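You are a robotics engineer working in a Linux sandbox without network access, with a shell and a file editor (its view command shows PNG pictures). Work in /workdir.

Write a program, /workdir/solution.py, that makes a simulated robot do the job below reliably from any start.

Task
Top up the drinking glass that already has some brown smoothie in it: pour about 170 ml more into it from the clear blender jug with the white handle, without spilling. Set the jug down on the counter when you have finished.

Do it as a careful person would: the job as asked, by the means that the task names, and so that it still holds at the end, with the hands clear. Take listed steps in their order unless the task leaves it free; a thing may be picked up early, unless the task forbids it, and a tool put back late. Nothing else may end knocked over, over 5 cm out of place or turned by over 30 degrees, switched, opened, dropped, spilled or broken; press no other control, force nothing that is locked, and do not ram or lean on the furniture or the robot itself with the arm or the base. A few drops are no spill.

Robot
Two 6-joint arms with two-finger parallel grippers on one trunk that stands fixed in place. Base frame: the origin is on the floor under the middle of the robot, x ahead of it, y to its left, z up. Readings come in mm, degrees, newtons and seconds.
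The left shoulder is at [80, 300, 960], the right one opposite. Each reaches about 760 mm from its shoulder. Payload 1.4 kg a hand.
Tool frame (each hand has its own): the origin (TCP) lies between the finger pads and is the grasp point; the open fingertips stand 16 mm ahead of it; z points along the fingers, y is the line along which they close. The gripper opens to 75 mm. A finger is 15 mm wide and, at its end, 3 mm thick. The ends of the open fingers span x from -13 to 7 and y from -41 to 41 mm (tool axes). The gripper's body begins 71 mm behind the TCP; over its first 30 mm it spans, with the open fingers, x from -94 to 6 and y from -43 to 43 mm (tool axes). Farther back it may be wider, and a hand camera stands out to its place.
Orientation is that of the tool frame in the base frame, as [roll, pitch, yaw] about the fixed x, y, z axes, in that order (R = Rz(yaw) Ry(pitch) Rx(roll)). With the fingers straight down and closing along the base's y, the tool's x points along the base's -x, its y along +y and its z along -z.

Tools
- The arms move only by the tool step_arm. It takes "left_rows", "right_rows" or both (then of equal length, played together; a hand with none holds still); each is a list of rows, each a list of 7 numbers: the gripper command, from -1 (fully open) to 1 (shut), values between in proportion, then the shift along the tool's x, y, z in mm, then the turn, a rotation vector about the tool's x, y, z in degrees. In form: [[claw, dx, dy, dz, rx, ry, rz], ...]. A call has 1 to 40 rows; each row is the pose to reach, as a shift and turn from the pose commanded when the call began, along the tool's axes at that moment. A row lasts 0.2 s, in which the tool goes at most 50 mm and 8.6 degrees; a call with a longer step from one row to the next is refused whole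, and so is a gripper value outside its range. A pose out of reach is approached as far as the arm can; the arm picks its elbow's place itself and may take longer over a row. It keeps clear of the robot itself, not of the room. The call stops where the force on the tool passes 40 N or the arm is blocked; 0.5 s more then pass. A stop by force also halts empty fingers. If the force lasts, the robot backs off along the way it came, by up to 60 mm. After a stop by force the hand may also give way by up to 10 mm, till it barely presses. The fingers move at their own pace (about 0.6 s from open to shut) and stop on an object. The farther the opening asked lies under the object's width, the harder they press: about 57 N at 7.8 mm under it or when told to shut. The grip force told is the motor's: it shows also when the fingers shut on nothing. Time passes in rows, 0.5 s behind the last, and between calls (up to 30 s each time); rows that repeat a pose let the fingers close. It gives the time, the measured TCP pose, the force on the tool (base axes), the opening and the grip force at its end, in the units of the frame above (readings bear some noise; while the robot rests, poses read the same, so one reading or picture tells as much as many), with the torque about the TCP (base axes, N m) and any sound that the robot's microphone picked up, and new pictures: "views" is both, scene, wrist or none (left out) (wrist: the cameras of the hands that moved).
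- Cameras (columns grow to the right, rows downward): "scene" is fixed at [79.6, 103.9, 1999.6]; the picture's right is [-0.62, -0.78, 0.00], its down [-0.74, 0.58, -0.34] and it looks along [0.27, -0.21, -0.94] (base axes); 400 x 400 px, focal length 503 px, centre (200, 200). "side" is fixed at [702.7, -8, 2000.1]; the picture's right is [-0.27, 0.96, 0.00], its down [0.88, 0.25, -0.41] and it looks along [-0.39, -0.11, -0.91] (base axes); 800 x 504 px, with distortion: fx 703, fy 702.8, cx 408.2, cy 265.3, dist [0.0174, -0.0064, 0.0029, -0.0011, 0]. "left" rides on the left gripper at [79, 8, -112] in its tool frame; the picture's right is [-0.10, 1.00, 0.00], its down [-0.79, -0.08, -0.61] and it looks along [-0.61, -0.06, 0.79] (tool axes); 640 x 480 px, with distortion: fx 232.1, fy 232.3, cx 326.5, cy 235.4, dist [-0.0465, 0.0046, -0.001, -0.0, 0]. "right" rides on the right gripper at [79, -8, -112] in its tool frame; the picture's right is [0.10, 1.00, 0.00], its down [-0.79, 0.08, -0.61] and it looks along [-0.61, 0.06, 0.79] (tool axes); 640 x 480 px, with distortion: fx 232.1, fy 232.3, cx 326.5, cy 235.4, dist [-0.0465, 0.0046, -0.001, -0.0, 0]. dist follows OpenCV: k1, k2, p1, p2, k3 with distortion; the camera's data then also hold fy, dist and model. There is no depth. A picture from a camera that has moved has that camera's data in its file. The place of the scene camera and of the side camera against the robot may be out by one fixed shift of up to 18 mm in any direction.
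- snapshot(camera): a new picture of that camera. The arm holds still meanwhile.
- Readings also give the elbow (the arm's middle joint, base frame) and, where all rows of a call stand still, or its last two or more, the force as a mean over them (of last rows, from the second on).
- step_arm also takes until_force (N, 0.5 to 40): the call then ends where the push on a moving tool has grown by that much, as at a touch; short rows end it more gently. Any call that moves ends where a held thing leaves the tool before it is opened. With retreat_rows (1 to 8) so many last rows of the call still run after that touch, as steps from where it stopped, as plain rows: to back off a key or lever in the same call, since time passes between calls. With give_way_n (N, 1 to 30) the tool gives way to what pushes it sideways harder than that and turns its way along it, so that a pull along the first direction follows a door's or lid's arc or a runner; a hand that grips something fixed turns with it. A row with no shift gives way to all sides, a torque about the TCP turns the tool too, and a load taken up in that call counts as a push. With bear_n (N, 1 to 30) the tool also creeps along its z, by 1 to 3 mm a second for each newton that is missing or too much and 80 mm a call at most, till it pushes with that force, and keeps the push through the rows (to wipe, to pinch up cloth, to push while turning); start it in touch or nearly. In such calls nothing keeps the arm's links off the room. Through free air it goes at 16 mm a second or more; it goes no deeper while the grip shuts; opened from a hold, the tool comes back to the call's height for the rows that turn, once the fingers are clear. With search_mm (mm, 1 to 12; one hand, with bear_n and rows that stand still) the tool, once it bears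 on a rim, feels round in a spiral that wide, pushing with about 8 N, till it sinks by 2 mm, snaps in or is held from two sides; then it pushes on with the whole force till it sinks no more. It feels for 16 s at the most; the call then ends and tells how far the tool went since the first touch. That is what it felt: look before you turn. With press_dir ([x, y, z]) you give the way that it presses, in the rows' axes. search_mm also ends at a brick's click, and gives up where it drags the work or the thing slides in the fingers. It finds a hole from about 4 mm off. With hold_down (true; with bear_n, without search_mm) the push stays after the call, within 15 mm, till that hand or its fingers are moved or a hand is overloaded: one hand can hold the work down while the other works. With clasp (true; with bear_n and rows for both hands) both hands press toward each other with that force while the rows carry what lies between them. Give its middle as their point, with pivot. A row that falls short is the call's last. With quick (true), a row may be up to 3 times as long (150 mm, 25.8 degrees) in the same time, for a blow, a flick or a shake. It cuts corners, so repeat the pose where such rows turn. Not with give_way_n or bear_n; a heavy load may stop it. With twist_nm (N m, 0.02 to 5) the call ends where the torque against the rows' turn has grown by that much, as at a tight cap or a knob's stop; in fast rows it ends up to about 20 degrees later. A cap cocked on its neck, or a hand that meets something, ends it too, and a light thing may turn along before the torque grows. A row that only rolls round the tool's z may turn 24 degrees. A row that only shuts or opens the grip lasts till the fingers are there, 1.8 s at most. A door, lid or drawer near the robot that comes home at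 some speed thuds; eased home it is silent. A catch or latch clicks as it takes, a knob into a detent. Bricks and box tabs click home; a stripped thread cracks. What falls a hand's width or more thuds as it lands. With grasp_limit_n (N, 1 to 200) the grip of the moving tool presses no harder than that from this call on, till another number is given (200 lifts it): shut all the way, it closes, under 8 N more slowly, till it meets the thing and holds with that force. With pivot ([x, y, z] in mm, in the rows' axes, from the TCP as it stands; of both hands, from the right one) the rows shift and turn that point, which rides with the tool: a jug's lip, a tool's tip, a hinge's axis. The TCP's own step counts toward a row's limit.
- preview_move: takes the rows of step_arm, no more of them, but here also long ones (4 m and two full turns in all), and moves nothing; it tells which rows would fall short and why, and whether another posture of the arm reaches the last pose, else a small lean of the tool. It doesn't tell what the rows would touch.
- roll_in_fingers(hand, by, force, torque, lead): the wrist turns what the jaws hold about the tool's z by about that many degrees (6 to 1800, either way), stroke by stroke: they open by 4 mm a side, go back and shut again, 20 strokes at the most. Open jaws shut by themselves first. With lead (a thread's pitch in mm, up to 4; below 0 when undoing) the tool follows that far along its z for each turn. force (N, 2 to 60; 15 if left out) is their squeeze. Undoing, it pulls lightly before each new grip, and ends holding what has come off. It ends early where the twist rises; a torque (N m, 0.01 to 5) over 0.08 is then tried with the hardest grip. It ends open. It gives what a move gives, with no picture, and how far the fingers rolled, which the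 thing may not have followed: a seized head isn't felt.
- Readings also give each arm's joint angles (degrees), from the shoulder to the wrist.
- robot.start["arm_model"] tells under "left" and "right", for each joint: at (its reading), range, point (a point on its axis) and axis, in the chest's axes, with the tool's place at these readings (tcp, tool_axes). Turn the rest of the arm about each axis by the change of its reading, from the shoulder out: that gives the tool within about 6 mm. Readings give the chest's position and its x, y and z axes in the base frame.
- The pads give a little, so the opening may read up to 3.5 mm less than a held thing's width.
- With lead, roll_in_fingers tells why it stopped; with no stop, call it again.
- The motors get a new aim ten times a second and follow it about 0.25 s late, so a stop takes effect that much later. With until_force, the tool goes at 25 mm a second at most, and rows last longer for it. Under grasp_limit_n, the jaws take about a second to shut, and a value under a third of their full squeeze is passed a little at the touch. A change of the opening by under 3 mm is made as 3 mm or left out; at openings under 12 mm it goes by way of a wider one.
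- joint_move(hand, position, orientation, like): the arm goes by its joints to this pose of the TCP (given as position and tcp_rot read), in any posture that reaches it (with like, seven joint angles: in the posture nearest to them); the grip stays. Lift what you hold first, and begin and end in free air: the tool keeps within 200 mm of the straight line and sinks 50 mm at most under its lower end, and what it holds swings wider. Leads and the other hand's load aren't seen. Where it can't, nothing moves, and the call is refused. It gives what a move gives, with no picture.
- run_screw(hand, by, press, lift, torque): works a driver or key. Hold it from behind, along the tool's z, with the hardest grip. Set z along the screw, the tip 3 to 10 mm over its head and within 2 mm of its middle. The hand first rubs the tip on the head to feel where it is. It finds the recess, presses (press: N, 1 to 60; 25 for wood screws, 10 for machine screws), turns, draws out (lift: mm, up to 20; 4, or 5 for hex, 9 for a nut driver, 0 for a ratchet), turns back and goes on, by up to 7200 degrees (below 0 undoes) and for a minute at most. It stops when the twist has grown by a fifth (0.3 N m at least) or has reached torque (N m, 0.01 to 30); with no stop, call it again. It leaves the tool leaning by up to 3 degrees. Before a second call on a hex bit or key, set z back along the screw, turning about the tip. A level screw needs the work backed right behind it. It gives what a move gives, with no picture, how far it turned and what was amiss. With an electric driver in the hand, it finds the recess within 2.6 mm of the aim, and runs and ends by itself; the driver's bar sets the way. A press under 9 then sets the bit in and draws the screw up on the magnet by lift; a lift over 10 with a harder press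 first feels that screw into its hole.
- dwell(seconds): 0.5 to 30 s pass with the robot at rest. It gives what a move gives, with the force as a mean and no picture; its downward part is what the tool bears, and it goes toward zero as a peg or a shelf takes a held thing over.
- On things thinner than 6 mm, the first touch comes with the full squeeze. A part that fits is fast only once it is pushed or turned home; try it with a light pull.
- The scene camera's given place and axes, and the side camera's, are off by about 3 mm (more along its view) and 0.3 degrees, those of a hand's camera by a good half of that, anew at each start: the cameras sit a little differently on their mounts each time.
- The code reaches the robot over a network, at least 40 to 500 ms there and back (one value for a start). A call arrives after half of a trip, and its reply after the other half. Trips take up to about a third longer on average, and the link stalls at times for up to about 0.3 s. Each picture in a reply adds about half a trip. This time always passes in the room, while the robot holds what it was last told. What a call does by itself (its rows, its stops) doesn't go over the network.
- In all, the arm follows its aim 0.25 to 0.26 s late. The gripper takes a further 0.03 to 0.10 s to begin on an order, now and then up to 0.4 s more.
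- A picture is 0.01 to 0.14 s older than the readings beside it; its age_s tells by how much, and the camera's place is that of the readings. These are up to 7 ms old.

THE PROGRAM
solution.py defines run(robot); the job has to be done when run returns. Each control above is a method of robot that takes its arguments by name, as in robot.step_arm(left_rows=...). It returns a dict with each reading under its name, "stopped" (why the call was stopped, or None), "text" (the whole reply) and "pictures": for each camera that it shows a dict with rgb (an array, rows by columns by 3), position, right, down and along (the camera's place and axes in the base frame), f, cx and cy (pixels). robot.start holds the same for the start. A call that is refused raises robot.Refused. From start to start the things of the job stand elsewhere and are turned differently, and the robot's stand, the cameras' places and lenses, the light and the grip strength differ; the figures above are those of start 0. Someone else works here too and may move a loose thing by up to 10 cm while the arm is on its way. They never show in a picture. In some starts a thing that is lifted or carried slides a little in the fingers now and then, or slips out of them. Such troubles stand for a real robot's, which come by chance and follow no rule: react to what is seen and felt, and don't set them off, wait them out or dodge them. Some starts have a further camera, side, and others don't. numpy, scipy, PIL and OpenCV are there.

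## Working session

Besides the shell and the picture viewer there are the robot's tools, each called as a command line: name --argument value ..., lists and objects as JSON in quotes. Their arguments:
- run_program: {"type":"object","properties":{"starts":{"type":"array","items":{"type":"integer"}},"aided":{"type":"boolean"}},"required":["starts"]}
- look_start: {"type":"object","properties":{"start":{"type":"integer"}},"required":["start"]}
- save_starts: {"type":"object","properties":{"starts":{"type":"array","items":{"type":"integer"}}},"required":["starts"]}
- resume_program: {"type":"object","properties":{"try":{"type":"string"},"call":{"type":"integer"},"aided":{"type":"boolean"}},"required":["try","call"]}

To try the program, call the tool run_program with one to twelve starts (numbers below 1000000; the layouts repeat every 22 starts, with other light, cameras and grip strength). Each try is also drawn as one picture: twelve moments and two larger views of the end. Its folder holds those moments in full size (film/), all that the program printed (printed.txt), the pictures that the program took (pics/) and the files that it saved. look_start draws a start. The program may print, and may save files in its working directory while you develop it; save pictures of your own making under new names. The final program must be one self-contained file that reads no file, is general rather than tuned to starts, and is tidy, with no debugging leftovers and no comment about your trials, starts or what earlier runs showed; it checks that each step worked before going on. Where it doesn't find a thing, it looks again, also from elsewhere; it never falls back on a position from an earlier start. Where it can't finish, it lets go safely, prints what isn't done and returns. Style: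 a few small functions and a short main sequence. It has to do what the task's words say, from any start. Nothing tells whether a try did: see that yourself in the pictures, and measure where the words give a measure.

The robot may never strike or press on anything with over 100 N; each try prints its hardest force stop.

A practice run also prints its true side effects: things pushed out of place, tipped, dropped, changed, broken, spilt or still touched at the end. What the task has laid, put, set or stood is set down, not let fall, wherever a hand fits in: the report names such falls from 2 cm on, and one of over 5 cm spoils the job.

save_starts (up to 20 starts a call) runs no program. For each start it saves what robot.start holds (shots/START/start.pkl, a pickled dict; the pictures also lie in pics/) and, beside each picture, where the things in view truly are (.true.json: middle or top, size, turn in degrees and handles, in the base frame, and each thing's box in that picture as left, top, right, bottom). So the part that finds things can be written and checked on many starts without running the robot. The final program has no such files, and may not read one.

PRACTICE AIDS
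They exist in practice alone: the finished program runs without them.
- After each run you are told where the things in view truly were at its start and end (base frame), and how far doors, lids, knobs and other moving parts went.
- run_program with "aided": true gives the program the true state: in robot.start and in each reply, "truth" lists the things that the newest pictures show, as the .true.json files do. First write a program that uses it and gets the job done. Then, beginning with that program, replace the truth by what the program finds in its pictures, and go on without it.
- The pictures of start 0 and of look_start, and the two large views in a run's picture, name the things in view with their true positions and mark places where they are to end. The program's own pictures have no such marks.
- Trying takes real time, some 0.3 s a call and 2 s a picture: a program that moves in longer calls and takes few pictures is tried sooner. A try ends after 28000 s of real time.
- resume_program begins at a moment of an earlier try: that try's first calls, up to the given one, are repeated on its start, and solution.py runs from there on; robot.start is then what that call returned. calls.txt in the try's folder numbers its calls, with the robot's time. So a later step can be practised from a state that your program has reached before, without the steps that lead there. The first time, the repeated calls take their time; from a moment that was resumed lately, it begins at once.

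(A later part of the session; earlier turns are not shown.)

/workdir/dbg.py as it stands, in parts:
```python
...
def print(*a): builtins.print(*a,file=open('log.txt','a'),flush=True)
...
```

```bash
cd /workdir && cat src/f_hold.py src/g_act.py src/h_main.py
```

```text
GRIP_POINT = np.array([-115.2, 0, 178])
LIP = np.array([75, 0, 245.0])
LIFT, APPROACH = 42.0, 75.0
GRIPS = {(20, 0): 0, (10, 0): 0, (3, 0): 0.2, (30, 0): 0.3, (10, 25): 0.25, (3, 25): 0.4, (10, -10): 0.5, (3, -10): 0.6}
Step = namedtuple("Step", "cost arm grip yaw lookout")


def grip_pose(side, pitch, skew):
    """The tool in the jug's axes, pinching the handle from one side."""
    R = aim(-(90 - skew) * side, pitch)
    return GRIP_POINT + 3 * R[:, 2], R


def drawn_back(pose, by):
    return pose[0] - by * pose[1][:, 2], pose[1]


def mass_centre(jug, grip):
    """The middle of the load in the tool's axes; it runs toward the lip as the jug tilts."""
    return (np.array([0.2, 0, 0.3]) * tilt_of(jug) + 95 * EZ - grip[0]) @ grip[1]


def pour_pose(glass, yaw, tilt):
    """The jug with its lip over the glass, or beside it while it is still nearly upright."""
    R, (c, s, _) = turn(EZ, yaw) @ turn(EY, tilt), heading(tilt)
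    lip = glass + EZ * max(GLASS_TOP - COUNTER + 32, LIFT + 245 * c - 17 * s)
    return lip - heading(yaw) * (7 + 1.3 * max(0, 52 - tilt)) - R @ LIP, R


def margin(arm, grip, jugs, glass):
    """Room left to the joint limits (degrees) and to the glass (mm) while the arm holds the jug in these poses."""
    least = 40
    for jug in jugs:
        q = arm.joints(*compose(jug, grip))
        if min(least, slack(q)) <= 0:
            return 0
        strained = q - 10.5 * sag(arm.side, q, mass_centre(jug, grip))
        least = min(least, slack(q), slack(strained), post_room(balls(arm, q), glass_post(glass)) - 5)
    return least


def reach_margin(arm, grip, jug, glass):
    """The same for taking the standing jug, or letting go of it."""
    least = margin(arm, grip, [upright(*jug, LIFT)], glass)
    for back in (0, APPROACH / 2, APPROACH) if least > 0 else ():
        q = arm.joints(*drawn_back(compose(upright(*jug), grip), back))
        least = min(least, slack(q), post_room(balls(arm, q), glass_post(glass)))
    return least


def penalty(room):
    return 3 / room if room > 1 else np.inf


def lookouts(arm, glass):
    """Places round the glass that this hand's camera can take: cost, joint angles, eye, way of looking, balls."""
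    for around, distance, askew in product(range(80, 300, 10), (250, 300, 360, 430), (0, 12, -12, 24, -24)):
        eye, yaw = glass + distance * heading(around) + 130 * EZ, around + 180 + askew
        R = aim(yaw, np.degrees(np.arctan2(130, distance - 35)) - 2 + abs(askew) / 12)
        q = arm.joints(eye - R @ [79, 8 * arm.side, -112], R)
        if slack(q) > 3:
            yield distance / 600 + abs(askew) / 200 + 1 / slack(q), q, eye, heading(yaw), balls(arm, q)


def best_lookout(arm, grip, yaw, glass, places):
    """Cost and joint angles of the place that best shows the glass and the tilted jug, clear of the pouring arm."""
    jugs = [pour_pose(glass, yaw, tilt) for tilt in (0, 30, 60, 80)]
    bodies = [np.vstack([balls(arm, arm.joints(*compose(jug, grip))), placed(jug, JUG_BALLS)]) for jug in jugs]
    best = (np.inf, None)
    for cost, q, eye, ahead, body in places:
        cost += (unit(glass - eye) @ heading(yaw)) ** 2
        ray = np.c_[np.linspace(eye, glass + 60 * EZ, 10), np.linspace(5, 35, 10)][:-2]
        if cost < best[0] and unit(jugs[2][0] - eye) @ ahead > 0.75 and ball_room(ray, np.vstack(bodies[2:])) > 0:
            best = min(best, (cost + penalty(ball_room(body, np.vstack(bodies)) - 20), q), key=lambda b: b[0])
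    return best


def pour_steps(arm, grip, glass, places):
    """Ways that the spout may point while this hand pours, the jug being on the robot's side of the glass."""
    steps = []
    for yaw in range(-60, 101, 10):
        cost = penalty(margin(arm, grip, [pour_pose(glass, yaw, tilt) for tilt in (80, 55, 30, 0)], glass) - 4)
        if cost < np.inf:
            view, lookout = best_lookout(arm, grip, yaw, glass, places)
            steps.append(Step(cost + view + max(0, abs(yaw) - 80) / 100, arm, grip, yaw, lookout))
    return sorted(steps, key=lambda step: step.cost)


def way_round(glass, a, b, count):
    """Poses from pose a (left out) to pose b, on a curve that passes the glass on the robot's side."""
    ends = [(np.hypot(*(p - glass)[:2]), bearing(p - glass) % 360, p[2] - glass[2]) for p, _ in (a, b)]
    curve = np.linspace(*ends, count + 1)[1:]
    return [(glass + r * heading(angle) + z * EZ, R) for (r, angle, z), (_, R) in zip(curve, between(a, b, count))]


def carry_cost(step, jug, glass):
    """Cost of carrying the jug from its place to where the pour begins."""
    swing = abs(bearing(jug - glass) % 360 - (step.yaw + 180))
    way = way_round(glass, upright(*jug, LIFT), pour_pose(glass, step.yaw, 0), 8)
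    if swing > 135 or min(post_room(placed(pose, JUG_BALLS), glass_post(glass)) for pose in way) < 18:
        return np.inf
    return penalty(margin(step.arm, step.grip, way, glass)) + (swing / 110) ** 2


def next_step(arms, things):
    """The first step of the best plan: a hand and a grip to pour with, or to turn the jug for another grip."""
    yaws, glass = things.jug[2] + np.arange(0, 360, 6), things.glass
    jugs = [np.r_[things.jug[:2], yaw] for yaw in yaws]
    best, turns = [Step(np.inf, None, None, 0, None)] * len(yaws), []
    places = {arm: list(lookouts(arm.other, glass)) for arm in arms}
    for arm, side, ((pitch, skew), extra) in product(arms, (1, -1), GRIPS.items()):
        grip = grip_pose(side, pitch, skew)
        room = np.array([reach_margin(arm, grip, jug, glass) for jug in jugs])
        safe = np.minimum(room, (np.minimum(np.roll(room, 1), np.roll(room, -1)) + room) / 2)
        costs = [1 + extra + penalty(r) for r in (room[0], *safe[1:])]
        pours = pour_steps(arm, grip, glass, places[arm]) if skew == 0 and pitch < 30 else []
        for i in np.flatnonzero(np.isfinite(costs)):
            for step in pours:
                if costs[i] + step.cost < best[i].cost:
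                    step = step._replace(cost=costs[i] + step.cost + carry_cost(step, jugs[i], glass))
                    best[i] = min(best[i], step, key=lambda s: s.cost)
            for way in (1, -1):
                k = (i + way) % len(yaws)
                while room[k] > 0:
                    turns.append((i, k, Step(costs[i] + penalty(room[k]), arm, grip, yaws[k], None)))
                    k = (k + way) % len(yaws)
    for i, k, step in turns * 3:
        if step.cost + best[k].cost < best[i].cost:
            best[i] = step._replace(cost=step.cost + best[k].cost)
    if best[0].arm is None:
        raise GiveUp("no hand can take the jug's handle and pour from here")
    return best[0]


def inspect_pose(step, things):
    """On the way to the handle, looking down at the jug and the counter."""
    arm, posts = step.arm, all_posts(things)
    handle, R = compose(upright(*things.jug), step.grip)
    near = handle - 110 * heading(bearing(R[:, 2])) + 30 * EZ
    for p in np.linspace(near, arm.pose(rest_pose(arm))[0], 15):
        q = arm.joints(p, aim(bearing(handle - p), 38))
        if slack(q) > 5 and post_room(balls(arm, q), posts) > 25:
            return q
    return rest_pose(arm)
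AMOUNT = 170.0
OPEN, AJAR, SHUT = -1, -0.25, 1
SAME = (np.zeros(3), np.eye(3))
INSIDE = np.random.default_rng(0).uniform([-62, -62, JUG_SHAPE[0]], [62, 62, JUG_HEIGHT], (40000, 3))
SPECK = np.ptp(INSIDE, axis=0).prod() / len(INSIDE) / 1000
INSIDE = INSIDE[norm(INSIDE[:, :2]) < radius(JUG_SHAPE, INSIDE[:, 2])]


def surface_height(millilitres, up):
    """How far this much smoothie reaches along the vertical, given in the jug's axes."""
    return np.sort(INSIDE @ up)[int(millilitres / SPECK)]


def brim_tilt(millilitres):
    """The tilt at which this much smoothie comes up to the spout."""
    for tilt in np.arange(30, 88, 0.5):
        up = turn(EY, tilt)[2]
        if surface_height(max(millilitres, 0), up) > (LIP - 10 * EX) @ up:
            break
    return tilt


def locate(arms):
    """The jug and the glass as seen from where the hands are now, or None."""
    pics = [arm.look() for arm in arms]
    return find_things([pic for pic in pics if pic["placed"]] + [snap(arms[0].robot, "scene")])


def survey(arms, known):
    """Draw both hands back and find the things; look from elsewhere till they show."""
    for view in range(6):
        for arm in arms:
            travel(arm, rest_pose(arm, view), all_posts(known) if known else [])
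        things = locate(arms)
        if things:
            return things
    raise GiveUp("the jug and the glass are not both to be seen")


def inspect(step, things):
    """Go near the handle and see that nothing has been moved meanwhile."""
    travel(step.arm, inspect_pose(step, things), all_posts(things))
    seen = locate((step.arm, step.arm.other))
    if not seen or max(norm(seen.jug[:2] - things.jug[:2]), norm(seen.glass - things.glass)) > 15:
        raise Retry("the things are no longer where they were")
    return seen


def reach_handle(step, things):
    """Bring the open fingers round the handle, sighting it on the way. Returns the jug's pose."""
    arm, jug = step.arm, upright(*things.jug)
    arm.grip(AJAR)
    travel(arm, arm.joints(*drawn_back(compose(jug, step.grip), APPROACH)), all_posts(things))
    for back in (APPROACH, 45):
        arm.line(*drawn_back(compose(jug, step.grip), back))
        arm.settle()
        jug, _, score = fit([arm.look(False)], jug_outline, jug, things.level, [6, 6, 4, 1, 1, 3, 1], GRIP_POINT)
        if score < 0.2:
            raise Retry("the handle is not before the hand")
    arm.line(*compose(jug, step.grip), step=20)
    arm.settle()
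    return jug


class Load:
    """The jug in one hand. Flex is how far the loaded arm's readings lie from the true hand."""

    def __init__(self, step, level, home):
        self.arm, self.grip, self.home = step.arm, step.grip, home
        self.content, self.level, self.flex = volume(JUG_SHAPE, level), level, SAME
        self.target = home

    def pose(self):
        return compose(self.arm.pose(), undo(compose(self.grip, self.flex)))

    def move(self, jug, share=1.0, gain=0.5):
        """Bring the jug to this pose, bearing this share of its weight."""
        arm, self.target = self.arm, jug
        arm.centre = mass_centre(jug, self.grip)
        arm.go(arm.joints(*compose(jug, compose(self.grip, self.flex))), share * (5 + 0.0103 * self.content))
        arm.trim = arm.trim + gain * (arm.goal - arm.q)
        if not self.held():
            raise Retry("the jug has left the fingers")

    def held(self):
        return 11 < self.arm.gap < 26

    def check(self):
        """See how the jug sits in the fingers."""
        pic = self.arm.look(False)
        guess = compose(pic["tool"], undo(self.grip))
        jug, _, score = fit([pic], held_outline, guess, self.level, [5, 5, 5, 3, 3, 3, 0], GRIP_POINT)
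        if not self.held() or score < 0.18:
            raise Retry("the jug does not sit well in the fingers")
        self.grip = compose(undo(jug), pic["tool"])

    def sight_lip(self, pic):
        """Correct the flex by the other hand's picture. Returns how far the lip lay from its reading."""
        guess = self.pose()
        level = surface_height(self.content, guess[1][2])
        jug, _, score = fit([pic], jug_outline, guess, level, [7, 7, 5, 2, 2, 2, 4], np.array([0, 0, 150.0]))
        if score < 0.15:
            raise Retry("the jug is not to be seen by the glass")
        self.flex = compose(undo(compose(jug, self.grip)), self.arm.pose())
        return norm(jug[0] + jug[1] @ LIP - guess[0] - guess[1] @ LIP)


def pick_up(load):
    load.arm.grip(SHUT)
    load.check()
    start = load.pose()
    for share, lift in ((0.3, 1), (0.6, 3), (0.88, 5), (1, 25)):
        load.move(raised(start, lift), share, 0)
    for _ in range(2):
        load.move(raised(load.home, LIFT))
    load.check()


def carry(load, glass, jug):
    for pose in way_round(glass, load.target, jug, strides(load.target, jug)):
        load.move(pose)
    load.check()


def put_down(load, jug):
    """Lower the jug onto the counter at this pose, and hand its weight over."""
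    for lift in (25, 14, 10):
        load.move(raised(jug, lift))
    for lift in (5, 0):
        load.move(raised(jug, lift), 1, 0)
    trim = load.arm.trim
    for share in (0.67, 0.33, 0):
        load.arm.trim = share * trim
        load.move(jug, share, 0)


def let_go(arm):
    arm.grip(AJAR)
    arm.line(*drawn_back(arm.pose(arm.goal), APPROACH))


def look_again(arm, view):
    """A new picture from a hand that has not moved since this view."""
    return dict({k: v for k, v in view.items() if k != "colours"}, rgb=snap(arm.robot, arm.name)["rgb"])


def watch_glass(load, step, things):
    """Bring the free hand to its lookout. Returns its view, and the glass's place and level in it."""
    watcher = load.arm.other
    travel(watcher, step.lookout, glass_post(things.glass), [placed(load.pose(), JUG_BALLS)])
    view = watcher.look()
    glass, depth, score = fit([view], glass_outline, upright(*things.glass[:2], 0), things.depth, [6, 6, 2, 0, 0, 0, 3])
    if score < 0.2:
        raise Retry("the glass is no longer where it was")
    return view, glass[0], depth


def take_aim(load, view, glass, yaw):
    """Tilt the jug till the smoothie is nearly at the spout, with the lip over the glass. Returns the tilt."""
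    tilts = np.linspace(0, brim_tilt(load.content) - 7, 7)
    for i, tilt in enumerate(tilts):
        load.move(pour_pose(glass, yaw, tilt))
        if i % 2 == 0:
            load.sight_lip(look_again(load.arm.other, view))
    for _ in range(5):
        load.move(pour_pose(glass, yaw, tilt))
        if load.sight_lip(look_again(load.arm.other, view)) < 5:
            return tilt
    raise Retry("the lip does not come to rest over the glass")


def pour(load, view, glass, yaw, tilt, depth, goal):
    """Tilt on, keeping a gentle stream, till the glass is about to hold the goal."""
    before = look_again(load.arm.other, view)
    content, limit = load.content, brim_tilt(load.content - AMOUNT) + 8
    start = amount = volume(GLASS_SHAPE, depth)
    rate = 0
    while amount + rate * 1.5 < goal:
        tilt += np.clip(0.07 * (np.clip((goal - amount) / 4, 8, 20) - rate), -0.5, 1.4)
        if tilt > limit:
            raise Retry("the level in the glass does not rise as it should")
        then, had = load.arm.time, amount
        load.move(pour_pose(glass, yaw, tilt), gain=0.3)
        amount = volume(GLASS_SHAPE, glass_level(before, look_again(load.arm.other, view), glass, depth))
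        rate = (amount - had) / (load.arm.time - then)
        load.content = content - (amount - start)
    return before


def tilt_back(load, glass, yaw):
    tilt = tilt_of(load.target)
    for tilt in np.linspace(tilt, 0, int(tilt / 11) + 2)[1:]:
        load.move(pour_pose(glass, yaw, tilt))
def run(robot):
    reference = speckles(robot.start["pictures"]["scene"])
    arms = left, right = Arm(robot, "left", reference), Arm(robot, "right", reference)
    left.other, right.other = right, left
    things = None
    for arm in arms:
        if arm.q[2] > 105:
            arm.line(arm.pose()[0] + [-30, 0, 130], arm.pose()[1])
    for attempt in range(6):
        things = survey(arms, things)
        step = next_step(arms, things)
        things = inspect(step, things)
        jug = reach_handle(step, things)
        home = (jug[0], turn(EZ, bearing(jug[1][:, 0])))
        load = Load(step, things.level, home)
        pick_up(load)
        if step.lookout is None:
            home = (home[0], turn(EZ, step.yaw))
            carry(load, things.glass, raised(home, LIFT))
            things = things._replace(jug=np.r_[things.jug[:2], step.yaw])
        else:
            carry(load, things.glass, pour_pose(things.glass, step.yaw, 0))
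            view, glass, depth = watch_glass(load, step, things)
            tilt = take_aim(load, view, glass, step.yaw)
            before = pour(load, view, glass, step.yaw, tilt, depth, volume(GLASS_SHAPE, depth) + AMOUNT)
            tilt_back(load, glass, step.yaw)
            glass_level(before, look_again(step.arm.other, view), glass, depth)
            travel(step.arm.other, rest_pose(step.arm.other), glass_post(glass), [placed(load.pose(), JUG_BALLS)])
            load.flex, load.level = SAME, load.level - 20
            carry(load, things.glass, raised(home, LIFT))
        put_down(load, home)
        let_go(step.arm)
        if step.lookout is not None:
            break
    survey(arms, things)
```

```bash
cd /workdir && cat dbg.py lg.sh pf.py devs.py hdr.py mk.sh; ls runs | tail -20
```

```text
import builtins,pickle,traceback
np.set_printoptions(precision=1,suppress=True,linewidth=200)
def print(*a): builtins.print(*a,file=open('log.txt','a'),flush=True)
DBG={'t':0,'truth':[],'rec':[],'jug':None,'glass':None}
def true_jug(t):
    c=np.array(t['centre']);h=np.array(t['handles'][0])
    def res(x):
        R=turn(EZ,x[0])@turn(EY,x[1])@turn(EX,x[2])
        return np.r_[(c+R@[-90,0,54]-h)/0.5,((bearing(R[:,0])-t['yaw']+180)%360-180)/0.3,(np.degrees(np.arccos(R[2,2]))-t['tilt'])/0.3]
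    x=min((least_squares(res,[t['yaw'],s*t['tilt']+.1,0.1]) for s in (1,-1)),key=lambda r:r.cost).x
    R=turn(EZ,x[0])@turn(EY,x[1])@turn(EX,x[2]);return c-R@[-27,0,122.5],R
class Spy:
    def __init__(s,r): s.r=r;s.start=r.start;s.Refused=r.Refused;s.note(r.start)
    def note(s,rep):
        DBG['t']=rep.get('t',DBG['t'])
        if 't' in rep: DBG['rep']=rep
        for t in rep.get('truth') or []:
            if 'jug' in t['name']: DBG['jug']=t
            if 'patterned' in t['name']: DBG['glass']=np.r_[t['centre'][:2],940]
        if rep.get('stopped'): print('  STOPPED',rep['t'],rep['stopped'])
        if 'thud' in rep.get('text',''): print('  SOUND',rep['t'],rep['text'][-200:])
    def __getattr__(s,k):
        def f(**a):
            if 'like' in a: DBG['cmd']=np.delete(a['like'],2)
            rep=getattr(s.r,k)(**a);s.note(rep);return rep
        return f
def wrap(owner,name,after):
    f=owner[name] if isinstance(owner,dict) else getattr(owner,name)
    def g(*a,**k):
        r=f(*a,**k);after(r,*a,**k);return r
    if isinstance(owner,dict): owner[name]=g
    else: setattr(owner,name,g)
def slim(p): return {k:v for k,v in p.items() if k!='colours'}
def tj():
    t=DBG['jug'];return f"true yaw {t['yaw']} tilt {t['tilt']} {t['centre']}" if t else ''
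GL=globals();SC=[]
FITS=[];PICS={}
def a_fit(r,pics,outline,pose,level,*a,**k):
    SC.append(round(float(r[2]),2))
    for p in pics: PICS.setdefault(id(p['rgb']),p)
    FITS.append(dict(t=DBG['t'],pics=[id(p['rgb']) for p in pics],outline=outline.__name__,start=(pose,level),args=a,result=r,jug=DBG['jug'],glass=DBG['glass']))
wrap(GL,'fit',a_fit)
_go=Arm.go
MOVES=[]
def go(s,*a,**k):
    q0=s.q.copy()
    try: _go(s,*a,**k)
    finally:
        w=s.weight*sag(s.side,s.goal,s.centre);rel=''
        if s.weight and DBG['jug'] and 'grip' in DBG:
            j=true_jug(DBG['jug']);g=compose(undo(j),s.pose());rel=f"inhand {g[0]-DBG['grip'][0]} {rotvec(DBG['grip'][1]@g[1].T)} foot {j[0][2]-940-50*np.sin(np.radians(tilt_of(j))):.0f}"
        MOVES.append((s.side,q0,s.goal.copy(),w,s.trim.copy(),s.q.copy(),s.weight,DBG.get('cmd')))
        builtins.print(f"{DBG['t']:.1f}",s.name[0],'goal',s.goal.round().astype(int),'q-goal',s.q-s.goal,'err',s.pose()[0]-s.pose(s.goal)[0],'w',round(s.weight,1),'gap',s.gap,DBG['rep'][s.name+'_grasp_force'],rel,file=open('moves.txt','a'))
Arm.go=go
def a_find(r,pics):
    print(f"{DBG['t']:.0f} find",len(pics),SC[-2:],*( [r.jug,round(r.level,1),r.glass[:2],round(r.depth,1)] if r else [None]),tj(),DBG['glass'])
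wrap(GL,'find_things',a_find)
def a_step(st,*a):
    z=st.grip[1][:,2];b=bearing(z);print(f"PLAN {st.arm.name[0].upper()}{'+' if b<0 else '-'} p{np.degrees(np.arcsin(-z[2])):.0f} s{90-abs(b):.0f} {'POUR' if st.lookout is not None else 'turn'} {(st.yaw+180)%360-180:.0f} ({st.cost:.2f})");DBG['grip']=st.grip
wrap(GL,'next_step',a_step)
wrap(GL,'reach_handle',lambda r,*a:print(f"{DBG['t']:.0f} reach",SC[-2:],r[0],round(bearing(r[1][:,0])),tj()))
wrap(Load,'check',lambda r,s:print(f"{DBG['t']:.0f} check",SC[-1],'gap',s.arm.gap,s.grip[0]-DBG['grip'][0],rotvec(DBG['grip'][1]@s.grip[1].T),tj()))
def a_watch(r,*a):
    DBG['g']=r[1];print(f"{DBG['t']:.0f} watch",SC[-1],r[0]['placed'],r[1],round(r[2],1))
wrap(GL,'watch_glass',a_watch)
def lip_true():
    if not DBG['jug']: return ''
    j=true_jug(DBG['jug']);return j[0]+j[1]@LIP-DBG['glass']
_sl=Load.sight_lip
def sl(s,pic):
    g=s.pose();r=_sl(s,pic);j=s.pose()
    print(f"{DBG['t']:.0f} lip",SC[-1],'tilt',round(np.degrees(np.arccos(j[1][2,2])),1),DBG['jug'] and DBG['jug']['tilt'],'guess',g[0]+g[1]@LIP-DBG['g'],'seen',j[0]+j[1]@LIP-DBG['g'],'true',lip_true());DBG['load']=s;return r
Load.sight_lip=sl
def a_level(r,before,pic,glass,start):
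    s=DBG['load'];print(f"{DBG['t']:.1f} level {r:.1f} ml {volume(GLASS_SHAPE,r)-volume(GLASS_SHAPE,start):.0f} tilt {np.degrees(np.arccos(s.target[1][2,2])):.1f} {np.degrees(np.arccos(s.pose()[1][2,2])):.1f}",DBG['jug'] and DBG['jug']['tilt'],lip_true())
    for p in (before,pic): PICS.setdefault(id(p['rgb']),p)
    FITS.append(dict(t=DBG['t'],pics=[id(before['rgb']),id(pic['rgb'])],outline='level',start=(glass,start),result=r,pose=s.pose(),content=s.content,jug=DBG['jug'],glass=DBG['glass']))
wrap(GL,'glass_level',a_level)
_run=run
def run(robot):
    try: _run(Spy(robot))
    except Exception: print(*traceback.format_exc().splitlines()[-1:],[f.name for f in traceback.extract_tb(__import__('sys').exc_info()[2])],SC[-2:])
    print('END',DBG['t'])
    pickle.dump((FITS,{k:{n:cv2.imencode('.png',v)[1] if n in ('rgb','gripper') else v for n,v in slim(p).items()} for k,p in PICS.items()}),open('rec.pkl','wb'))
    pickle.dump(MOVES,open('moves.pkl','wb'))
#!/bin/bash
# lg.sh RUNNO : condensed logs
for d in runs/$1_*; do echo "== $d"; awk '/ level /{n++; last2=last; last=$0; next} {if(n){print "  ("n" levels) " last2; print "  " last; n=0} print}' $d/log.txt | cut -c1-${2:-170} | sed 's/  */ /g'; done
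from devs import *
import sys,S
F=loadrec(sys.argv[1])
if len(sys.argv)==2:
    for i,f in enumerate(F): print(i,round(f['t']),f['outline'],len(f['pics']),np.round(f['result'][2],2) if f['outline']!='level' else f['result'],end=' | ')
else:
    ims=[]
    for a in sys.argv[2:]:
        f=F[int(a)]
        if f['outline']=='level':
            p=f['pics'][1];ims.append(zoom(p,[(draw(p,glass_outline,(f['start'][0],np.eye(3)),f['result'])[0],(0,0,255)),(draw(p,column_outline,f['pose'],surface_height(f['content'],f['pose'][1][2]))[0],(0,255,0))]));continue
        o=getattr(S,f['outline'])
        for p in f['pics']: ims.append(zoom(p,[(draw(p,o,*f['start'])[0],(255,100,0)),(draw(p,o,*f['result'][:2])[0],(0,0,255))]))
    sheet([ims[i:i+2] for i in range(0,len(ims),2)])
from S import *
import pickle,time
np.set_printoptions(precision=1,suppress=True,linewidth=200)
ST=[0,1,3,4,5,6,7,8,9,11,13,16]
def load12(s):
    r=pickle.load(open(f'runs/012_start{s}/rec.pkl','rb'))
    for k,p in r.items():
        if isinstance(p,dict) and 'hand' in p:
            side=SIDE[p['hand']];A=np.array([p['right'],p['down'],p['along']]).T
            B=np.array([[-0.1*side,1,0],[-0.79,-0.08*side,-0.61],[-0.61,-0.06*side,0.79]]).T
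            R=A@np.linalg.inv(B);p['tool']=(p['position']-R@[79,8*side,-112],R);p['gripper']=gripper_mask(p,p['position']-R@[79,8*side,-112],R,75)
    return r
def overlay(pic,outline,pose,level,size=130,up=110):
    p,R=pose;uv,_=draw(pic,outline,pose,level);c=project(pic,p+up*R[:,2]);h=size*pic['f']/norm(pic['position']-p-up*EZ)
    k=180/h;M=np.array([[k,0,180-k*c[0]],[0,k,180-k*c[1]]])
    im=cv2.warpAffine(pic['rgb'][...,::-1],M,(360,360),flags=cv2.INTER_CUBIC)
    for q in uv@M[:,:2].T+M[:,2]: cv2.circle(im,tuple(np.round(q*8).astype(int).clip(-9999,9999).tolist()),8,(0,0,255),-1,cv2.LINE_AA,3)
    return im
def sheet(rows,f='v/a.png'):
    n=max(len(r) for r in rows)
    cv2.imwrite(f,np.vstack([np.hstack(r+[0*r[0]]*(n-len(r))) for r in rows]))

def full(pic,outline,pose,level,k=1,rows=340):
    uv,_=draw(pic,outline,pose,level);im=cv2.resize(pic['rgb'][:rows,:,::-1],None,fx=k,fy=k,interpolation=cv2.INTER_CUBIC)
    for q in (uv+.5)*k-.5: cv2.circle(im,tuple(np.round(q*8).astype(int).clip(-99999,99999).tolist()),8,(0,0,255),-1,cv2.LINE_AA,3)
    return im
def loadrec(d):
    import glob
    d=d if '/' in d else sorted(glob.glob('runs/*_start'+d))[-1]
    F,P=pickle.load(open(d+'/rec.pkl','rb'))
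    for p in P.values():
        for n in ('rgb','gripper'):
            if n in p: p[n]=cv2.imdecode(p[n],-1)
    for f in F: f['pics']=[P[k] for k in f['pics']]
    return F
def zoom(pic,marks,box=None,width=640):
    """marks: list of (uv,colour); upright crop"""
    uv=np.vstack([m[0] for m in marks]);lo,hi=(uv.min(0)-25,uv.max(0)+25) if box is None else box
    c=(lo+hi)/2;k=min(width/(hi-lo)[0],width*0.62/(hi-lo)[1]);k=-k if 'gripper' in pic else k;H=int(width*0.62)
    M=np.array([[k,0,width/2-k*c[0]],[0,k,H/2-k*c[1]]])
    im=cv2.warpAffine(pic['rgb'][...,::-1],M,(width,H),flags=cv2.INTER_CUBIC)
    for u,col in marks:
        for q in u@M[:,:2].T+M[:,2]: cv2.circle(im,tuple(np.round(q*8).astype(int).clip(-99999,99999).tolist()),9,col,-1,cv2.LINE_AA,3)
    return im
import builtins,functools,pickle
np.set_printoptions(precision=1,suppress=True,linewidth=200)
print=lambda *a:builtins.print(*a,file=open('log.txt','a'),flush=True)
def thing(r,name): return [t for t in r['truth'] if name in t['name']][0]
#!/bin/bash
# mk.sh extra.py -> solution.py ; always refreshes S.py (library only)
for f in src/[a-y]_*.py; do cat $f; echo; echo; done > S.py
if [ -n "$1" ]; then cat S.py $1 > solution.py; fi
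022_start15
023_start15
024_start0
025_start0
025_start10
026_start0
026_start10
027_start0
027_start10
028_start10
029_start10
030_start10
031_start24
031_start25
031_start37
031_start41
032_start0
032_start10
032_start21
032_start4
```

```bash
cd /workdir && ls runs/032_start21 runs/032_start21/film; cat runs/032_start21/log.txt | cut -c1-220; tail -12 runs/032_start21/moves.txt | cut -c1-260
```

```text
runs/032_start21:
calls.txt
film
film.png
log.txt
moves.pkl
moves.txt
pics
printed.txt
rec.pkl
solution.py

runs/032_start21/film:
00_0s.png
01_6s.png
02_10s.png
03_15s.png
04_27s.png
05_32s.png
06_43s.png
07_48s.png
08_55s.png
09_61s.png
10_71s.png
11_76s.png
5 find 3 [0.42, 0.47] [ 492.9 -145.7   83.9] 104.6 [628.3 173.3] 40.9 true yaw 82.0 tilt 0 [493.0, -170.0, 1063.0] [627. 173. 940.]
PLAN R+ p20 s0 turn 54 (4.08)
9 find 3 [0.39, 0.48] [ 493.9 -146.1   83.3] 104.4 [628.4 173.4] 41.3 true yaw 82.0 tilt 0 [493.0, -170.0, 1063.0] [627. 173. 940.]
21 reach [0.55, 0.59] [ 495.9 -146.9  940.4] 81 true yaw 82.0 tilt 0 [493.0, -170.0, 1063.0]
23 check 0.36 gap 17.5 [ 4.5 -1.6 -1.4] [ 0.3 -2.8 -0.9] true yaw 82.0 tilt 2 [494.0, -173.0, 1063.0]
28 check 0.35 gap 16.7 [3.  1.1 2.9] [ 1.3 -4.  -0.2] true yaw 82.0 tilt 2 [498.0, -172.0, 1100.0]
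32 check 0.32 gap 16.7 [ 4.  -1.9  2. ] [ 3.2 -4.3 -0.9] true yaw 55.0 tilt 2 [484.0, -170.0, 1100.0]
47 find 3 [0.41, 0.47] [ 501.5 -149.4   56.5] 104.3 [628.4 173.4] 41.0 true yaw 56.0 tilt 0 [491.0, -170.0, 1063.0] [627. 173. 940.]
PLAN L+ p3 s0 POUR 30 (2.87)
54 find 3 [0.44, 0.45] [ 502.3 -149.5   55.9] 104.3 [627.9 174. ] 40.6 true yaw 56.0 tilt 0 [491.0, -170.0, 1063.0] [627. 173. 940.]
70 reach [0.59, 0.61] [ 504.6 -153.7  941.7] 56 true yaw 56.0 tilt 0 [491.0, -170.0, 1063.0]
71 check 0.36 gap 16.0 [ 0.6  1.8 -1. ] [ 0.5 -3.3  1.9] true yaw 54.0 tilt 3 [491.0, -173.0, 1064.0]
<run_path>.Retry: the jug has left the fingers ['run', 'run', 'pick_up', 'move'] [0.61, 0.36]
END 76.2
63.5 l goal [ 65  24  85 -15 120   3] q-goal [-0.1 -0.   0.   0.4 -0.   0.2] err [ 0.1  0.6 -1.5] w 0.0 gap 46.9 0.0 
64.7 l goal [ 64  29  77 -14 118   3] q-goal [ 0.4 -0.8  0.3 -0.3  0.3 -0. ] err [-3.7  0.8  6.1] w 0.0 gap 46.9 0.0 
65.6 l goal [ 64  29  77 -14 118   3] q-goal [-0.  -0.2  0.3 -0.4  0.  -0. ] err [0.2 0.8 0.3] w 0.0 gap 46.9 0.0 
66.8 l goal [ 63  33  72 -12 117   3] q-goal [-0.  -0.2  0.7 -0.9 -0.3  0. ] err [-0.6 -0.4 -0.9] w 0.0 gap 46.9 0.1 
67.8 l goal [ 62  36  66 -11 116   3] q-goal [-0.  -0.1  0.1 -0.2 -0.   0.1] err [0.2 0.2 1. ] w 0.0 gap 46.9 0.1 
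68.7 l goal [ 61  40  60  -8 116   3] q-goal [-0.1 -0.3  0.4 -0.3 -0.4  0.1] err [-0.2  0.6  1.5] w 0.0 gap 46.9 0.1 
69.5 l goal [ 61  40  60  -8 116   3] q-goal [ 0.   0.2 -0.5  0.2  0.1 -0.2] err [ 0.5 -0.1  1.4] w 0.0 gap 46.9 0.0 
72.5 l goal [ 61  41  59  -8 116   5] q-goal [-0.  -0.   0.1 -0.2  0.2  0.2] err [0.3 0.2 0.7] w 3.0 gap 16.0 56.7 inhand [-1.7 -0.4  5.3] [ 0.3 -5.4 -0.8] foot 0
73.4 l goal [ 61  41  59  -7 116   5] q-goal [ 0.1 -0.2  0.2 -0.2  0.4  0.2] err [-0.6  0.5  1.2] w 6.0 gap 16.0 56.7 inhand [-2.6  1.6  8. ] [ 1.9 -5.4 -0.9] foot 0
74.3 l goal [ 61  41  58  -7 116   5] q-goal [-0.  -0.   0.3 -0.5  0.1  0.1] err [ 0.2 -0.1 -0.6] w 8.8 gap 16.0 56.9 inhand [-1.   0.   8.1] [ 0.3 -5.3 -0.7] foot 0
75.2 l goal [ 61  42  52  -2 116   5] q-goal [-0.1  0.1  0.5 -1.4 -0.2 -0.1] err [ 1.3 -0.9  0.3] w 10.0 gap 16.0 57.5 inhand [0.  1.1 9. ] [ 2.7 -5.4 -1.5] foot 20
76.2 l goal [ 60  42  47   3 113   6] q-goal [-0.2 -0.  -1.  -1.   0.7 -2.3] err [ 4.2  3.7 11.8] w 10.0 gap 27.9 12.1 inhand [-2.9  3.2  7.2] [ 6.  15.1 -2.6] foot 6
```

```bash
cd /workdir && tail -5 runs/032_start21/calls.txt | cut -c1-400; cat runs/032_start21/printed.txt | tail -30
```

```text
78 72.5 s joint_move
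79 73.4 s joint_move
80 74.3 s joint_move
81 75.2 s joint_move
82 76.2 s joint_move
```

View /workdir/runs/032_start21/film.png

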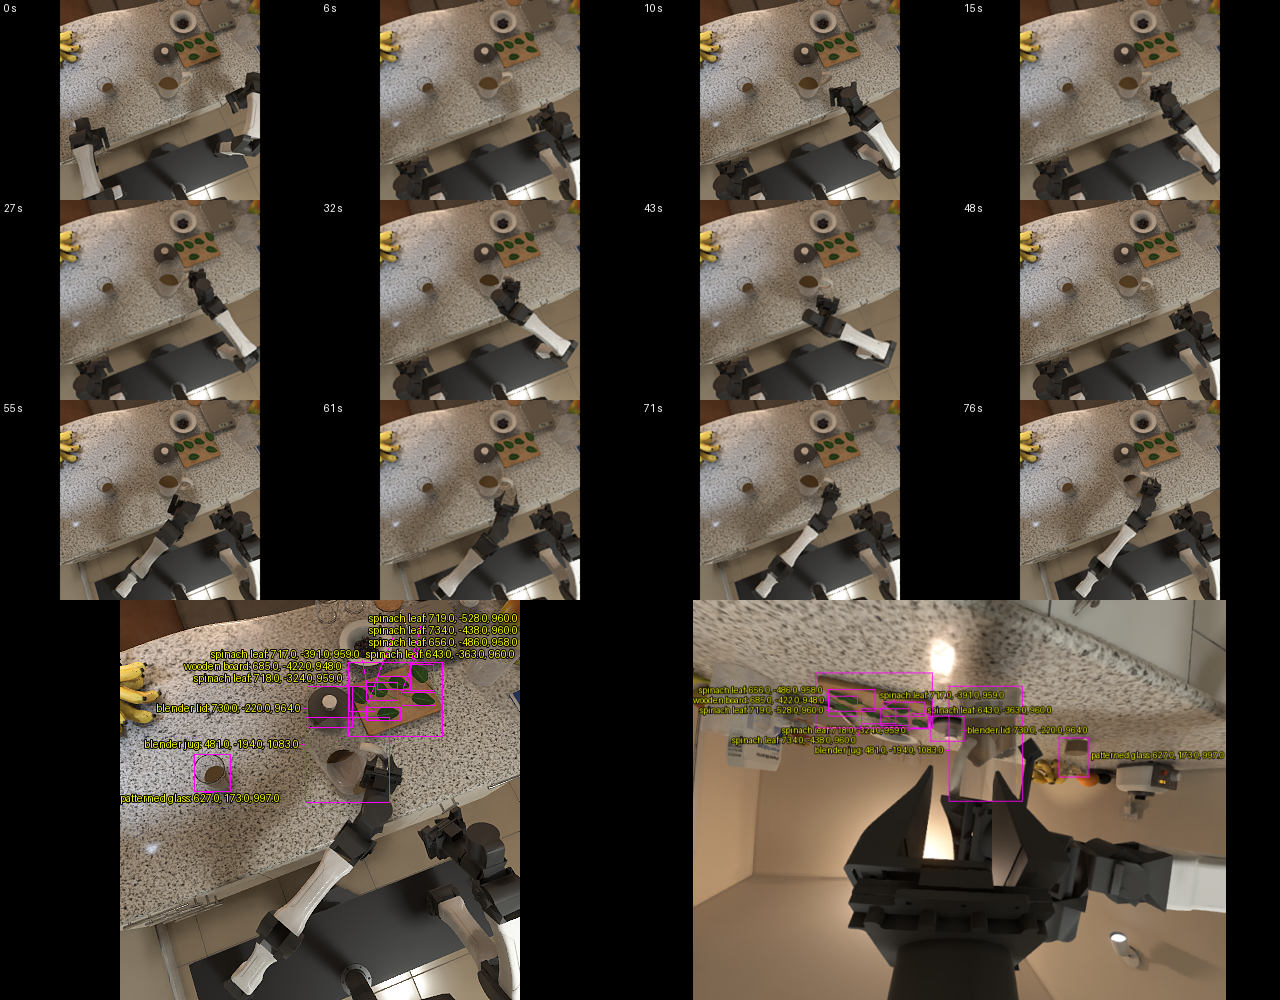

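```bash
cd /workdir && cat > solution.py <<'E'
import numpy as np
def run(robot):
    for i in range(10):
        r=robot.dwell(seconds=0.5)
        j=[t for t in r.get('truth',[]) if 'jug' in t['name']]
        print(r['t'],r['left_finger_gap'],r['left_grasp_force'],r['left_position'],r['left_ft_force'],j and (j[0]['centre'],j[0]['tilt'],j[0]['yaw']))
    print(r['text'])
E
grep -n "gap" runs/026_start10/log.txt | head; ls runs/026_start10; grep -h "" runs/026_start10/moves.txt 2>/dev/null | awk '$0~/inhand/' | head -20 | cut -c1-220
```

```text
5:22 check 0.3 gap 17.0 [-0.2 -0.7 -2.4] [ 0.6 -2.2  1. ] true yaw 1.0 tilt 2 [486.0, -174.0, 1063.0]
6:27 check 0.29 gap 17.0 [ 0.9 -1.6 -4.6] [ 0.5 -0.5 -2.5] true yaw 0.0 tilt 1 [486.0, -180.0, 1086.0]
calls.txt
film
film.png
log.txt
pics
printed.txt
rec.pkl
solution.py
```

resume_program --try "032_start21" --call 81 --aided true

```text
start 21: the program ran to its end; ended at 87 s after 10 calls; force stops 0; side effects: jug is still touched; picture: runs/033_start21/film.png
truly, at the start (base frame, mm): blender jug middle [493.0, -170.0, 1063.0], turned 82.0 degrees; patterned glass middle [627.0, 173.0, 997.0], turned -30.0 degrees; top left drawer middle [574.0, 495.0, 813.0], slid to 0.0 (shut 0.0, open 475.0); pulse button middle [603.0, 590.0, 986.0], slid to -0.0 (shut 0.0, open 4.0); spinach leaf middle [643.0, -363.0, 960.0], turned -101.0 degrees; spinach leaf middle [656.0, -486.0, 958.0], turned -124.0 degrees; dish cloth middle [465.0, -828.0, 941.0], its own corners [[350.0, -784.0, 941.0], [351.0, -785.0, 943.0], [569.0, -769.0, 943.0], [569.0, -767.0, 941.0]], 52% lying open
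truly, at the end (base frame, mm): blender jug middle [492.0, -176.0, 1084.0], turned 54.0 degrees; patterned glass middle [627.0, 173.0, 997.0], turned -30.0 degrees; spinach leaf middle [643.0, -363.0, 960.0], turned -101.0 degrees; blender lid middle [730.0, -220.0, 964.0], turned -90.0 degrees; spinach leaf middle [718.0, -324.0, 959.0], turned 21.0 degrees; wooden board middle [685.0, -422.0, 948.0], turned -90.0 degrees; spinach leaf middle [717.0, -391.0, 959.0], turned 38.0 degrees; spinach leaf middle [656.0, -486.0, 958.0], turned -124.0 degrees; spinach leaf middle [734.0, -438.0, 960.0], turned -128.0 degrees; spinach leaf middle [719.0, -528.0, 960.0], turned 14.0 degrees
truly, parts that move: top left drawer slides from 0 (shut) to 475 (open) mm: 0 at the start, 0 to 0 on the way, 0 at the end; pulse button slides from 0 (shut) to 4 (open) mm: -0 at the start, -0 to -0 on the way, -0 at the end
76.4 16.0 57.1 [444.2, -253.2, 1147.1] [-2.6, 4.6, -12.3] ([492.0, -176.0, 1084.0], 3, 54.0)
77.5 16.0 56.7 [444.2, -253.2, 1147.1] [-2.4, 4.1, -11.6] ([492.0, -176.0, 1084.0], 3, 54.0)
78.7 16.0 56.7 [444.2, -253.2, 1147.1] [-3.1, 4.7, -11.8] ([492.0, -176.0, 1084.0], 3, 54.0)
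79.8 16.0 57.8 [444.3, -253.2, 1147.2] [-2.7, 4.1, -11.9] ([492.0, -176.0, 1084.0], 3, 54.0)
81.0 16.0 57.3 [444.3, -253.2, 1147.2] [-2.3, 4.8, -11.3] ([492.0, -176.0, 1084.0], 2, 54.0)
82.1 16.0 57.1 [444.3, -253.2, 1147.2] [-2.8, 4.2, -12.2] ([492.0, -176.0, 1084.0], 2, 54.0)
83.3 16.0 56.9 [444.3, -253.2, 1147.2] [-2.8, 4.7, -11.9] ([492.0, -176.0, 1084.0], 2, 54.0)
84.4 16.0 56.7 [444.3, -253.2, 1147.2] [-2.4, 4.2, -10.9] ([492.0, -176.0, 1084.0], 2, 54.0)
85.6 16.0 57.5 [444.3, -253.2, 1147.2] [-2.4, 4.9, -11.5] ([492.0, -176.0, 1084.0], 2, 54.0)
86.7 16.0 57.4 [444.4, -253.2, 1147.2] [-2.2, 4.0, -11.2] ([492.0, -176.0, 1084.0], 2, 54.0)
t: 86.7
left_position: [444.4, -253.2, 1147.2]
left_tcp_rot: [-107.0, 85.6, -142.5]
left_ft_force: [-2.2, 4.0, -11.2]
left_mean force: [-2.49, 4.08, -11.65]
left_moment: [-1.1, 0.54, -0.02]
left_finger_gap: 16.0
left_grasp_force: 57.4
left_joint angles: [61.0, 42.0, 0.0, 52.6, -3.2, 115.4, 4.8]
left_elbow: [155.1, 127.8, 1156.0]
right_position: [251.6, -285.6, 1151.5]
right_tcp_rot: [179.9, 54.3, -170.5]
right_ft_force: [0.3, 1.2, 0.6]
right_mean force: [0.64, 0.98, 1.25]
right_moment: [-0.02, 0.0, -0.01]
right_finger_gap: 46.7
right_grasp_force: 0.0
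right_joint angles: [-2.7, -42.5, 0.0, 102.8, 66.1, 80.0, -7.2]
right_elbow: [-98.1, -293.1, 1155.0]
chest position: [0.1, -0.0, 960.0]
chest axes: [[1.0, 0.0, -0.0002], [0.0, 1.0, 0.0001], [0.0002, -0.0001, 1.0]]
```

resume_program --try "032_start21" --call 82 --aided true

```text
start 21: the program ran to its end; ended at 88 s after 10 calls; force stops 0; side effects: jug is still touched; jug does not stay where it was left; picture: runs/034_start21/film.png
truly, at the start (base frame, mm): blender jug middle [493.0, -170.0, 1063.0], turned 82.0 degrees; patterned glass middle [627.0, 173.0, 997.0], turned -30.0 degrees; top left drawer middle [574.0, 495.0, 813.0], slid to 0.0 (shut 0.0, open 475.0); pulse button middle [603.0, 590.0, 986.0], slid to -0.0 (shut 0.0, open 4.0); spinach leaf middle [643.0, -363.0, 960.0], turned -101.0 degrees; spinach leaf middle [656.0, -486.0, 958.0], turned -124.0 degrees; dish cloth middle [465.0, -828.0, 941.0], its own corners [[350.0, -784.0, 941.0], [351.0, -785.0, 943.0], [569.0, -769.0, 943.0], [569.0, -767.0, 941.0]], 52% lying open
truly, at the end (base frame, mm): blender jug middle [512.0, -187.0, 1103.0], turned 35.0 degrees; patterned glass middle [627.0, 173.0, 997.0], turned -30.0 degrees; spinach leaf middle [643.0, -363.0, 960.0], turned -101.0 degrees; blender lid middle [730.0, -220.0, 964.0], turned -90.0 degrees; spinach leaf middle [718.0, -324.0, 959.0], turned 21.0 degrees; wooden board middle [685.0, -422.0, 948.0], turned -90.0 degrees; spinach leaf middle [717.0, -391.0, 959.0], turned 38.0 degrees; spinach leaf middle [656.0, -486.0, 958.0], turned -124.0 degrees; spinach leaf middle [734.0, -438.0, 960.0], turned -128.0 degrees; spinach leaf middle [719.0, -528.0, 960.0], turned 14.0 degrees
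truly, parts that move: top left drawer slides from 0 (shut) to 475 (open) mm: 0 at the start, 0 to 0 on the way, 0 at the end; pulse button slides from 0 (shut) to 4 (open) mm: -0 at the start, -0 to -0 on the way, -0 at the end
77.3 16.7 57.1 [447.5, -247.6, 1172.4] [-0.7, 0.6, -8.4] ([512.0, -187.0, 1105.0], 12, 35.0)
78.5 16.7 57.1 [447.5, -247.6, 1172.1] [-0.4, 1.2, -9.1] ([512.0, -187.0, 1105.0], 12, 35.0)
79.6 16.7 56.8 [447.4, -247.7, 1171.9] [0.9, 0.2, -8.0] ([512.0, -187.0, 1104.0], 12, 35.0)
80.7 16.7 56.8 [447.3, -247.5, 1171.8] [1.2, 0.3, -8.2] ([512.0, -187.0, 1104.0], 12, 35.0)
81.9 16.7 56.9 [447.3, -247.6, 1171.5] [0.2, 1.9, -6.7] ([512.0, -187.0, 1104.0], 13, 35.0)
83.1 16.7 57.3 [447.3, -247.6, 1171.3] [-0.1, 0.4, -9.5] ([512.0, -187.0, 1104.0], 13, 35.0)
84.2 16.7 57.2 [447.2, -247.7, 1171.2] [-0.2, 1.5, -8.9] ([512.0, -187.0, 1103.0], 13, 35.0)
85.4 16.7 56.9 [447.2, -247.7, 1170.9] [-0.5, 0.5, -8.5] ([512.0, -187.0, 1103.0], 13, 35.0)
86.5 16.7 56.8 [447.2, -247.8, 1170.7] [-0.3, 0.5, -9.1] ([512.0, -187.0, 1103.0], 13, 35.0)
87.7 16.7 57.0 [447.3, -247.8, 1170.5] [-0.5, 1.2, -9.3] ([512.0, -187.0, 1103.0], 13, 35.0)
t: 87.7
left_position: [447.3, -247.8, 1170.5]
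left_tcp_rot: [-110.8, 85.6, -147.5]
left_ft_force: [-0.5, 1.2, -9.3]
left_mean force: [-0.19, 0.65, -8.62]
left_moment: [-0.85, 0.58, -0.01]
left_finger_gap: 16.7
left_grasp_force: 57.0
left_joint angles: [60.1, 42.3, 0.0, 46.3, 3.1, 113.3, 4.8]
left_elbow: [159.1, 128.9, 1154.9]
right_position: [251.6, -285.6, 1151.4]
right_tcp_rot: [179.9, 54.3, -170.5]
right_ft_force: [0.8, 1.5, 1.9]
right_mean force: [0.57, 0.67, 1.27]
right_moment: [-0.01, -0.02, -0.06]
right_finger_gap: 46.7
right_grasp_force: 0.0
right_joint angles: [-2.7, -42.5, 0.0, 102.8, 66.1, 80.0, -7.2]
right_elbow: [-98.1, -292.1, 1155.0]
chest position: [0.2, -0.1, 960.0]
chest axes: [[1.0, 0.0, -0.0002], [0.0, 1.0, 0.0001], [0.0002, -0.0001, 1.0]]
```

```bash
cd /workdir && cat runs/032_start4/log.txt | cut -c1-190 | sed 's/  */ /g'; python3 pf.py runs/032_start4
```

```text
5 find 3 [0.4, 0.47] [ 535.1 -206.5 -28.4] 107.8 [677.5 62. ] 40.9 true yaw -27.0 tilt 0 [522.0, -184.0, 1063.0] [685. 74. 940.]
PLAN L+ p10 s25 turn 8 (4.58)
10 find 3 [0.43, 0.46] [ 535.7 -205.9 -28.5] 107.6 [677.6 61.8] 41.7 true yaw -27.0 tilt 0 [522.0, -184.0, 1063.0] [685. 74. 940.]
22 reach [0.43, 0.45] [ 534.9 -200.8 945.7] -25 true yaw -27.0 tilt 0 [522.0, -184.0, 1063.0]
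24 check 0.33 gap 16.6 [ 4.2 1.6 -0.5] [-0.1 -3.2 -0.7] true yaw -27.0 tilt 1 [520.0, -184.0, 1063.0]
29 check 0.3 gap 16.6 [2. 5.7 5.5] [ 4.9 -3.5 -1.2] true yaw -21.0 tilt 12 [522.0, -166.0, 1099.0]
32 check 0.32 gap 16.6 [6. 0.4 3. ] [ 8.7 -1.3 0.2] true yaw 11.0 tilt 8 [506.0, -173.0, 1101.0]
46 find 3 [0.44, 0.45] [ 523. -188.1 9.6] 108.0 [677.6 62. ] 41.0 true yaw 11.0 tilt 0 [507.0, -180.0, 1063.0] [685. 74. 940.]
PLAN L+ p3 s0 POUR 40 (3.17)
51 find 3 [0.46, 0.44] [ 523.8 -184.9 11.2] 107.9 [677.4 62. ] 41.6 true yaw 11.0 tilt 0 [507.0, -180.0, 1063.0] [685. 74. 940.]
66 reach [0.46, 0.51] [ 523.7 -188.6 944.3] 8 true yaw 11.0 tilt 0 [507.0, -180.0, 1063.0]
68 check 0.28 gap 17.0 [ 4. 0.6 -2.8] [ 0.6 -2.5 1.7] true yaw 10.0 tilt 3 [502.0, -182.0, 1064.0]
73 check 0.28 gap 17.0 [ 3.9 2.1 -1.8] [ 2.3 -2.5 1.1] true yaw 9.0 tilt 1 [506.0, -189.0, 1101.0]
77 check 0.35 gap 17.0 [ 3.9 1. -2.3] [ 1.2 -3.3 1.2] true yaw 41.0 tilt 2 [554.0, -42.0, 1092.0]
80 watch 0.3 True [675.4 60.9 941. ] 41.5
82 lip 0.42 tilt 3.4 1 guess [-57. -47.7 281.3] seen [-61. -50.4 295.5] true [-58.2 -48.9 273.7]
84 lip 0.35 tilt 18.4 21 guess [-43.1 -25. 282.8] seen [-51.9 -27.5 287.8] true [-48.3 -25.8 259.1]
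86 lip 0.37 tilt 39.4 42 guess [-18.7 -12.9 222.9] seen [-21.9 -8.8 224.3] true [-21.3 -13.6 193.7]
88 lip 0.26 tilt 61.6 62 guess [ -5.8 -4.3 163.2] seen [-11.3 -14.4 157.4] true [-12.2 -12.7 133.8]
89 lip 0.31 tilt 61.0 61 guess [ -4.5 -4.1 146.6] seen [ -7.7 0.4 144.2] true [ -5.8 -1.6 122.8]
90 lip 0.33 tilt 59.9 60 guess [ -4.7 -4.2 151.7] seen [ -5.1 -5.1 151.9] true [ -1.8 -6.7 130.2]
91.3 level 41.2 ml -1 tilt 61.4 60.8 61 [ -1.4 -7.5 126.2]
92.4 level 41.2 ml -1 tilt 62.8 62.7 63 [ -1.7 -7.7 124.3]
93.4 level 41.2 ml -1 tilt 64.2 63.7 64 [ -2.6 -6.1 125.1]
94.5 level 41.2 ml -1 tilt 65.6 65.1 65 [ -1.1 -8.3 126.5]
95.5 level 41.2 ml -1 tilt 67.0 67.0 67 [ -3.8 -8.5 124.2]
96.5 level 48.7 ml 25 tilt 68.4 68.1 68 [ -4.4 -6.7 127.4]
97.6 level 65.7 ml 89 tilt 68.0 68.1 68 [ -3.8 -7.8 125.9]
104.1 level 41.2 ml -1 tilt 0.0 1.4 5 [-40.7 -50.5 266.1]
112 check 0.26 gap 17.0 [ 3.9 3.2 -2.5] [ 2.2 -3.2 1. ] true yaw 11.0 tilt 1 [506.0, -183.0, 1103.0]
125 find 3 [0.44, 0.46] [ 524.5 -198. 9. ] 104.2 [677.8 61.9] 50.9 true yaw 11.0 tilt 0 [509.0, -190.0, 1063.0] [685. 74. 940.]
END 125.4
0 5 column_outline 3 0.47 | 1 5 jug_outline 3 0.4 | 2 5 glass_outline 3 0.47 | 3 10 column_outline 3 0.48 | 4 10 jug_outline 3 0.43 | 5 10 glass_outline 3 0.46 | 6 16 jug_outline 1 0.43 | 7 18 jug_outline 1 0.45 | 8 24 held_outline 1 0.33 | 9 29 held_outline 1 0.3 | 10 32 held_outline 1 0.32 | 11 46 column_outline 3 0.46 | 12 46 jug_outline 3 0.44 | 13 46 glass_outline 3 0.45 | 14 51 column_outline 3 0.47 | 15 51 jug_outline 3 0.46 | 16 51 glass_outline 3 0.44 | 17 60 jug_outline 1 0.46 | 18 62 jug_outline 1 0.51 | 19 68 held_outline 1 0.28 | 20 73 held_outline 1 0.28 | 21 77 held_outline 1 0.35 | 22 80 glass_outline 1 0.3 | 23 82 jug_outline 1 0.42 | 24 84 jug_outline 1 0.35 | 25 86 jug_outline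 1 0.37 | 26 88 jug_outline 1 0.26 | 27 89 jug_outline 1 0.31 | 28 90 jug_outline 1 0.33 | 29 91 level 2 41.24095892110566 | 30 92 level 2 41.24095892110566 | 31 93 level 2 41.24095892110566 | 32 94 level 2 41.24095892110566 | 33 96 level 2 41.24095892110566 | 34 96 level 2 48.74095892110566 | 35 98 level 2 65.74095892110566 | 36 104 level 2 41.24095892110566 | 37 112 held_outline 1 0.26 | 38 125 column_outline 3 0.46 | 39 125 jug_outline 3 0.44 | 40 125 glass_outline 3 0.46 | 
```

```bash
cd /workdir && python3 pf.py runs/032_start4 22 23 27 35
```

```text
(no output)
```

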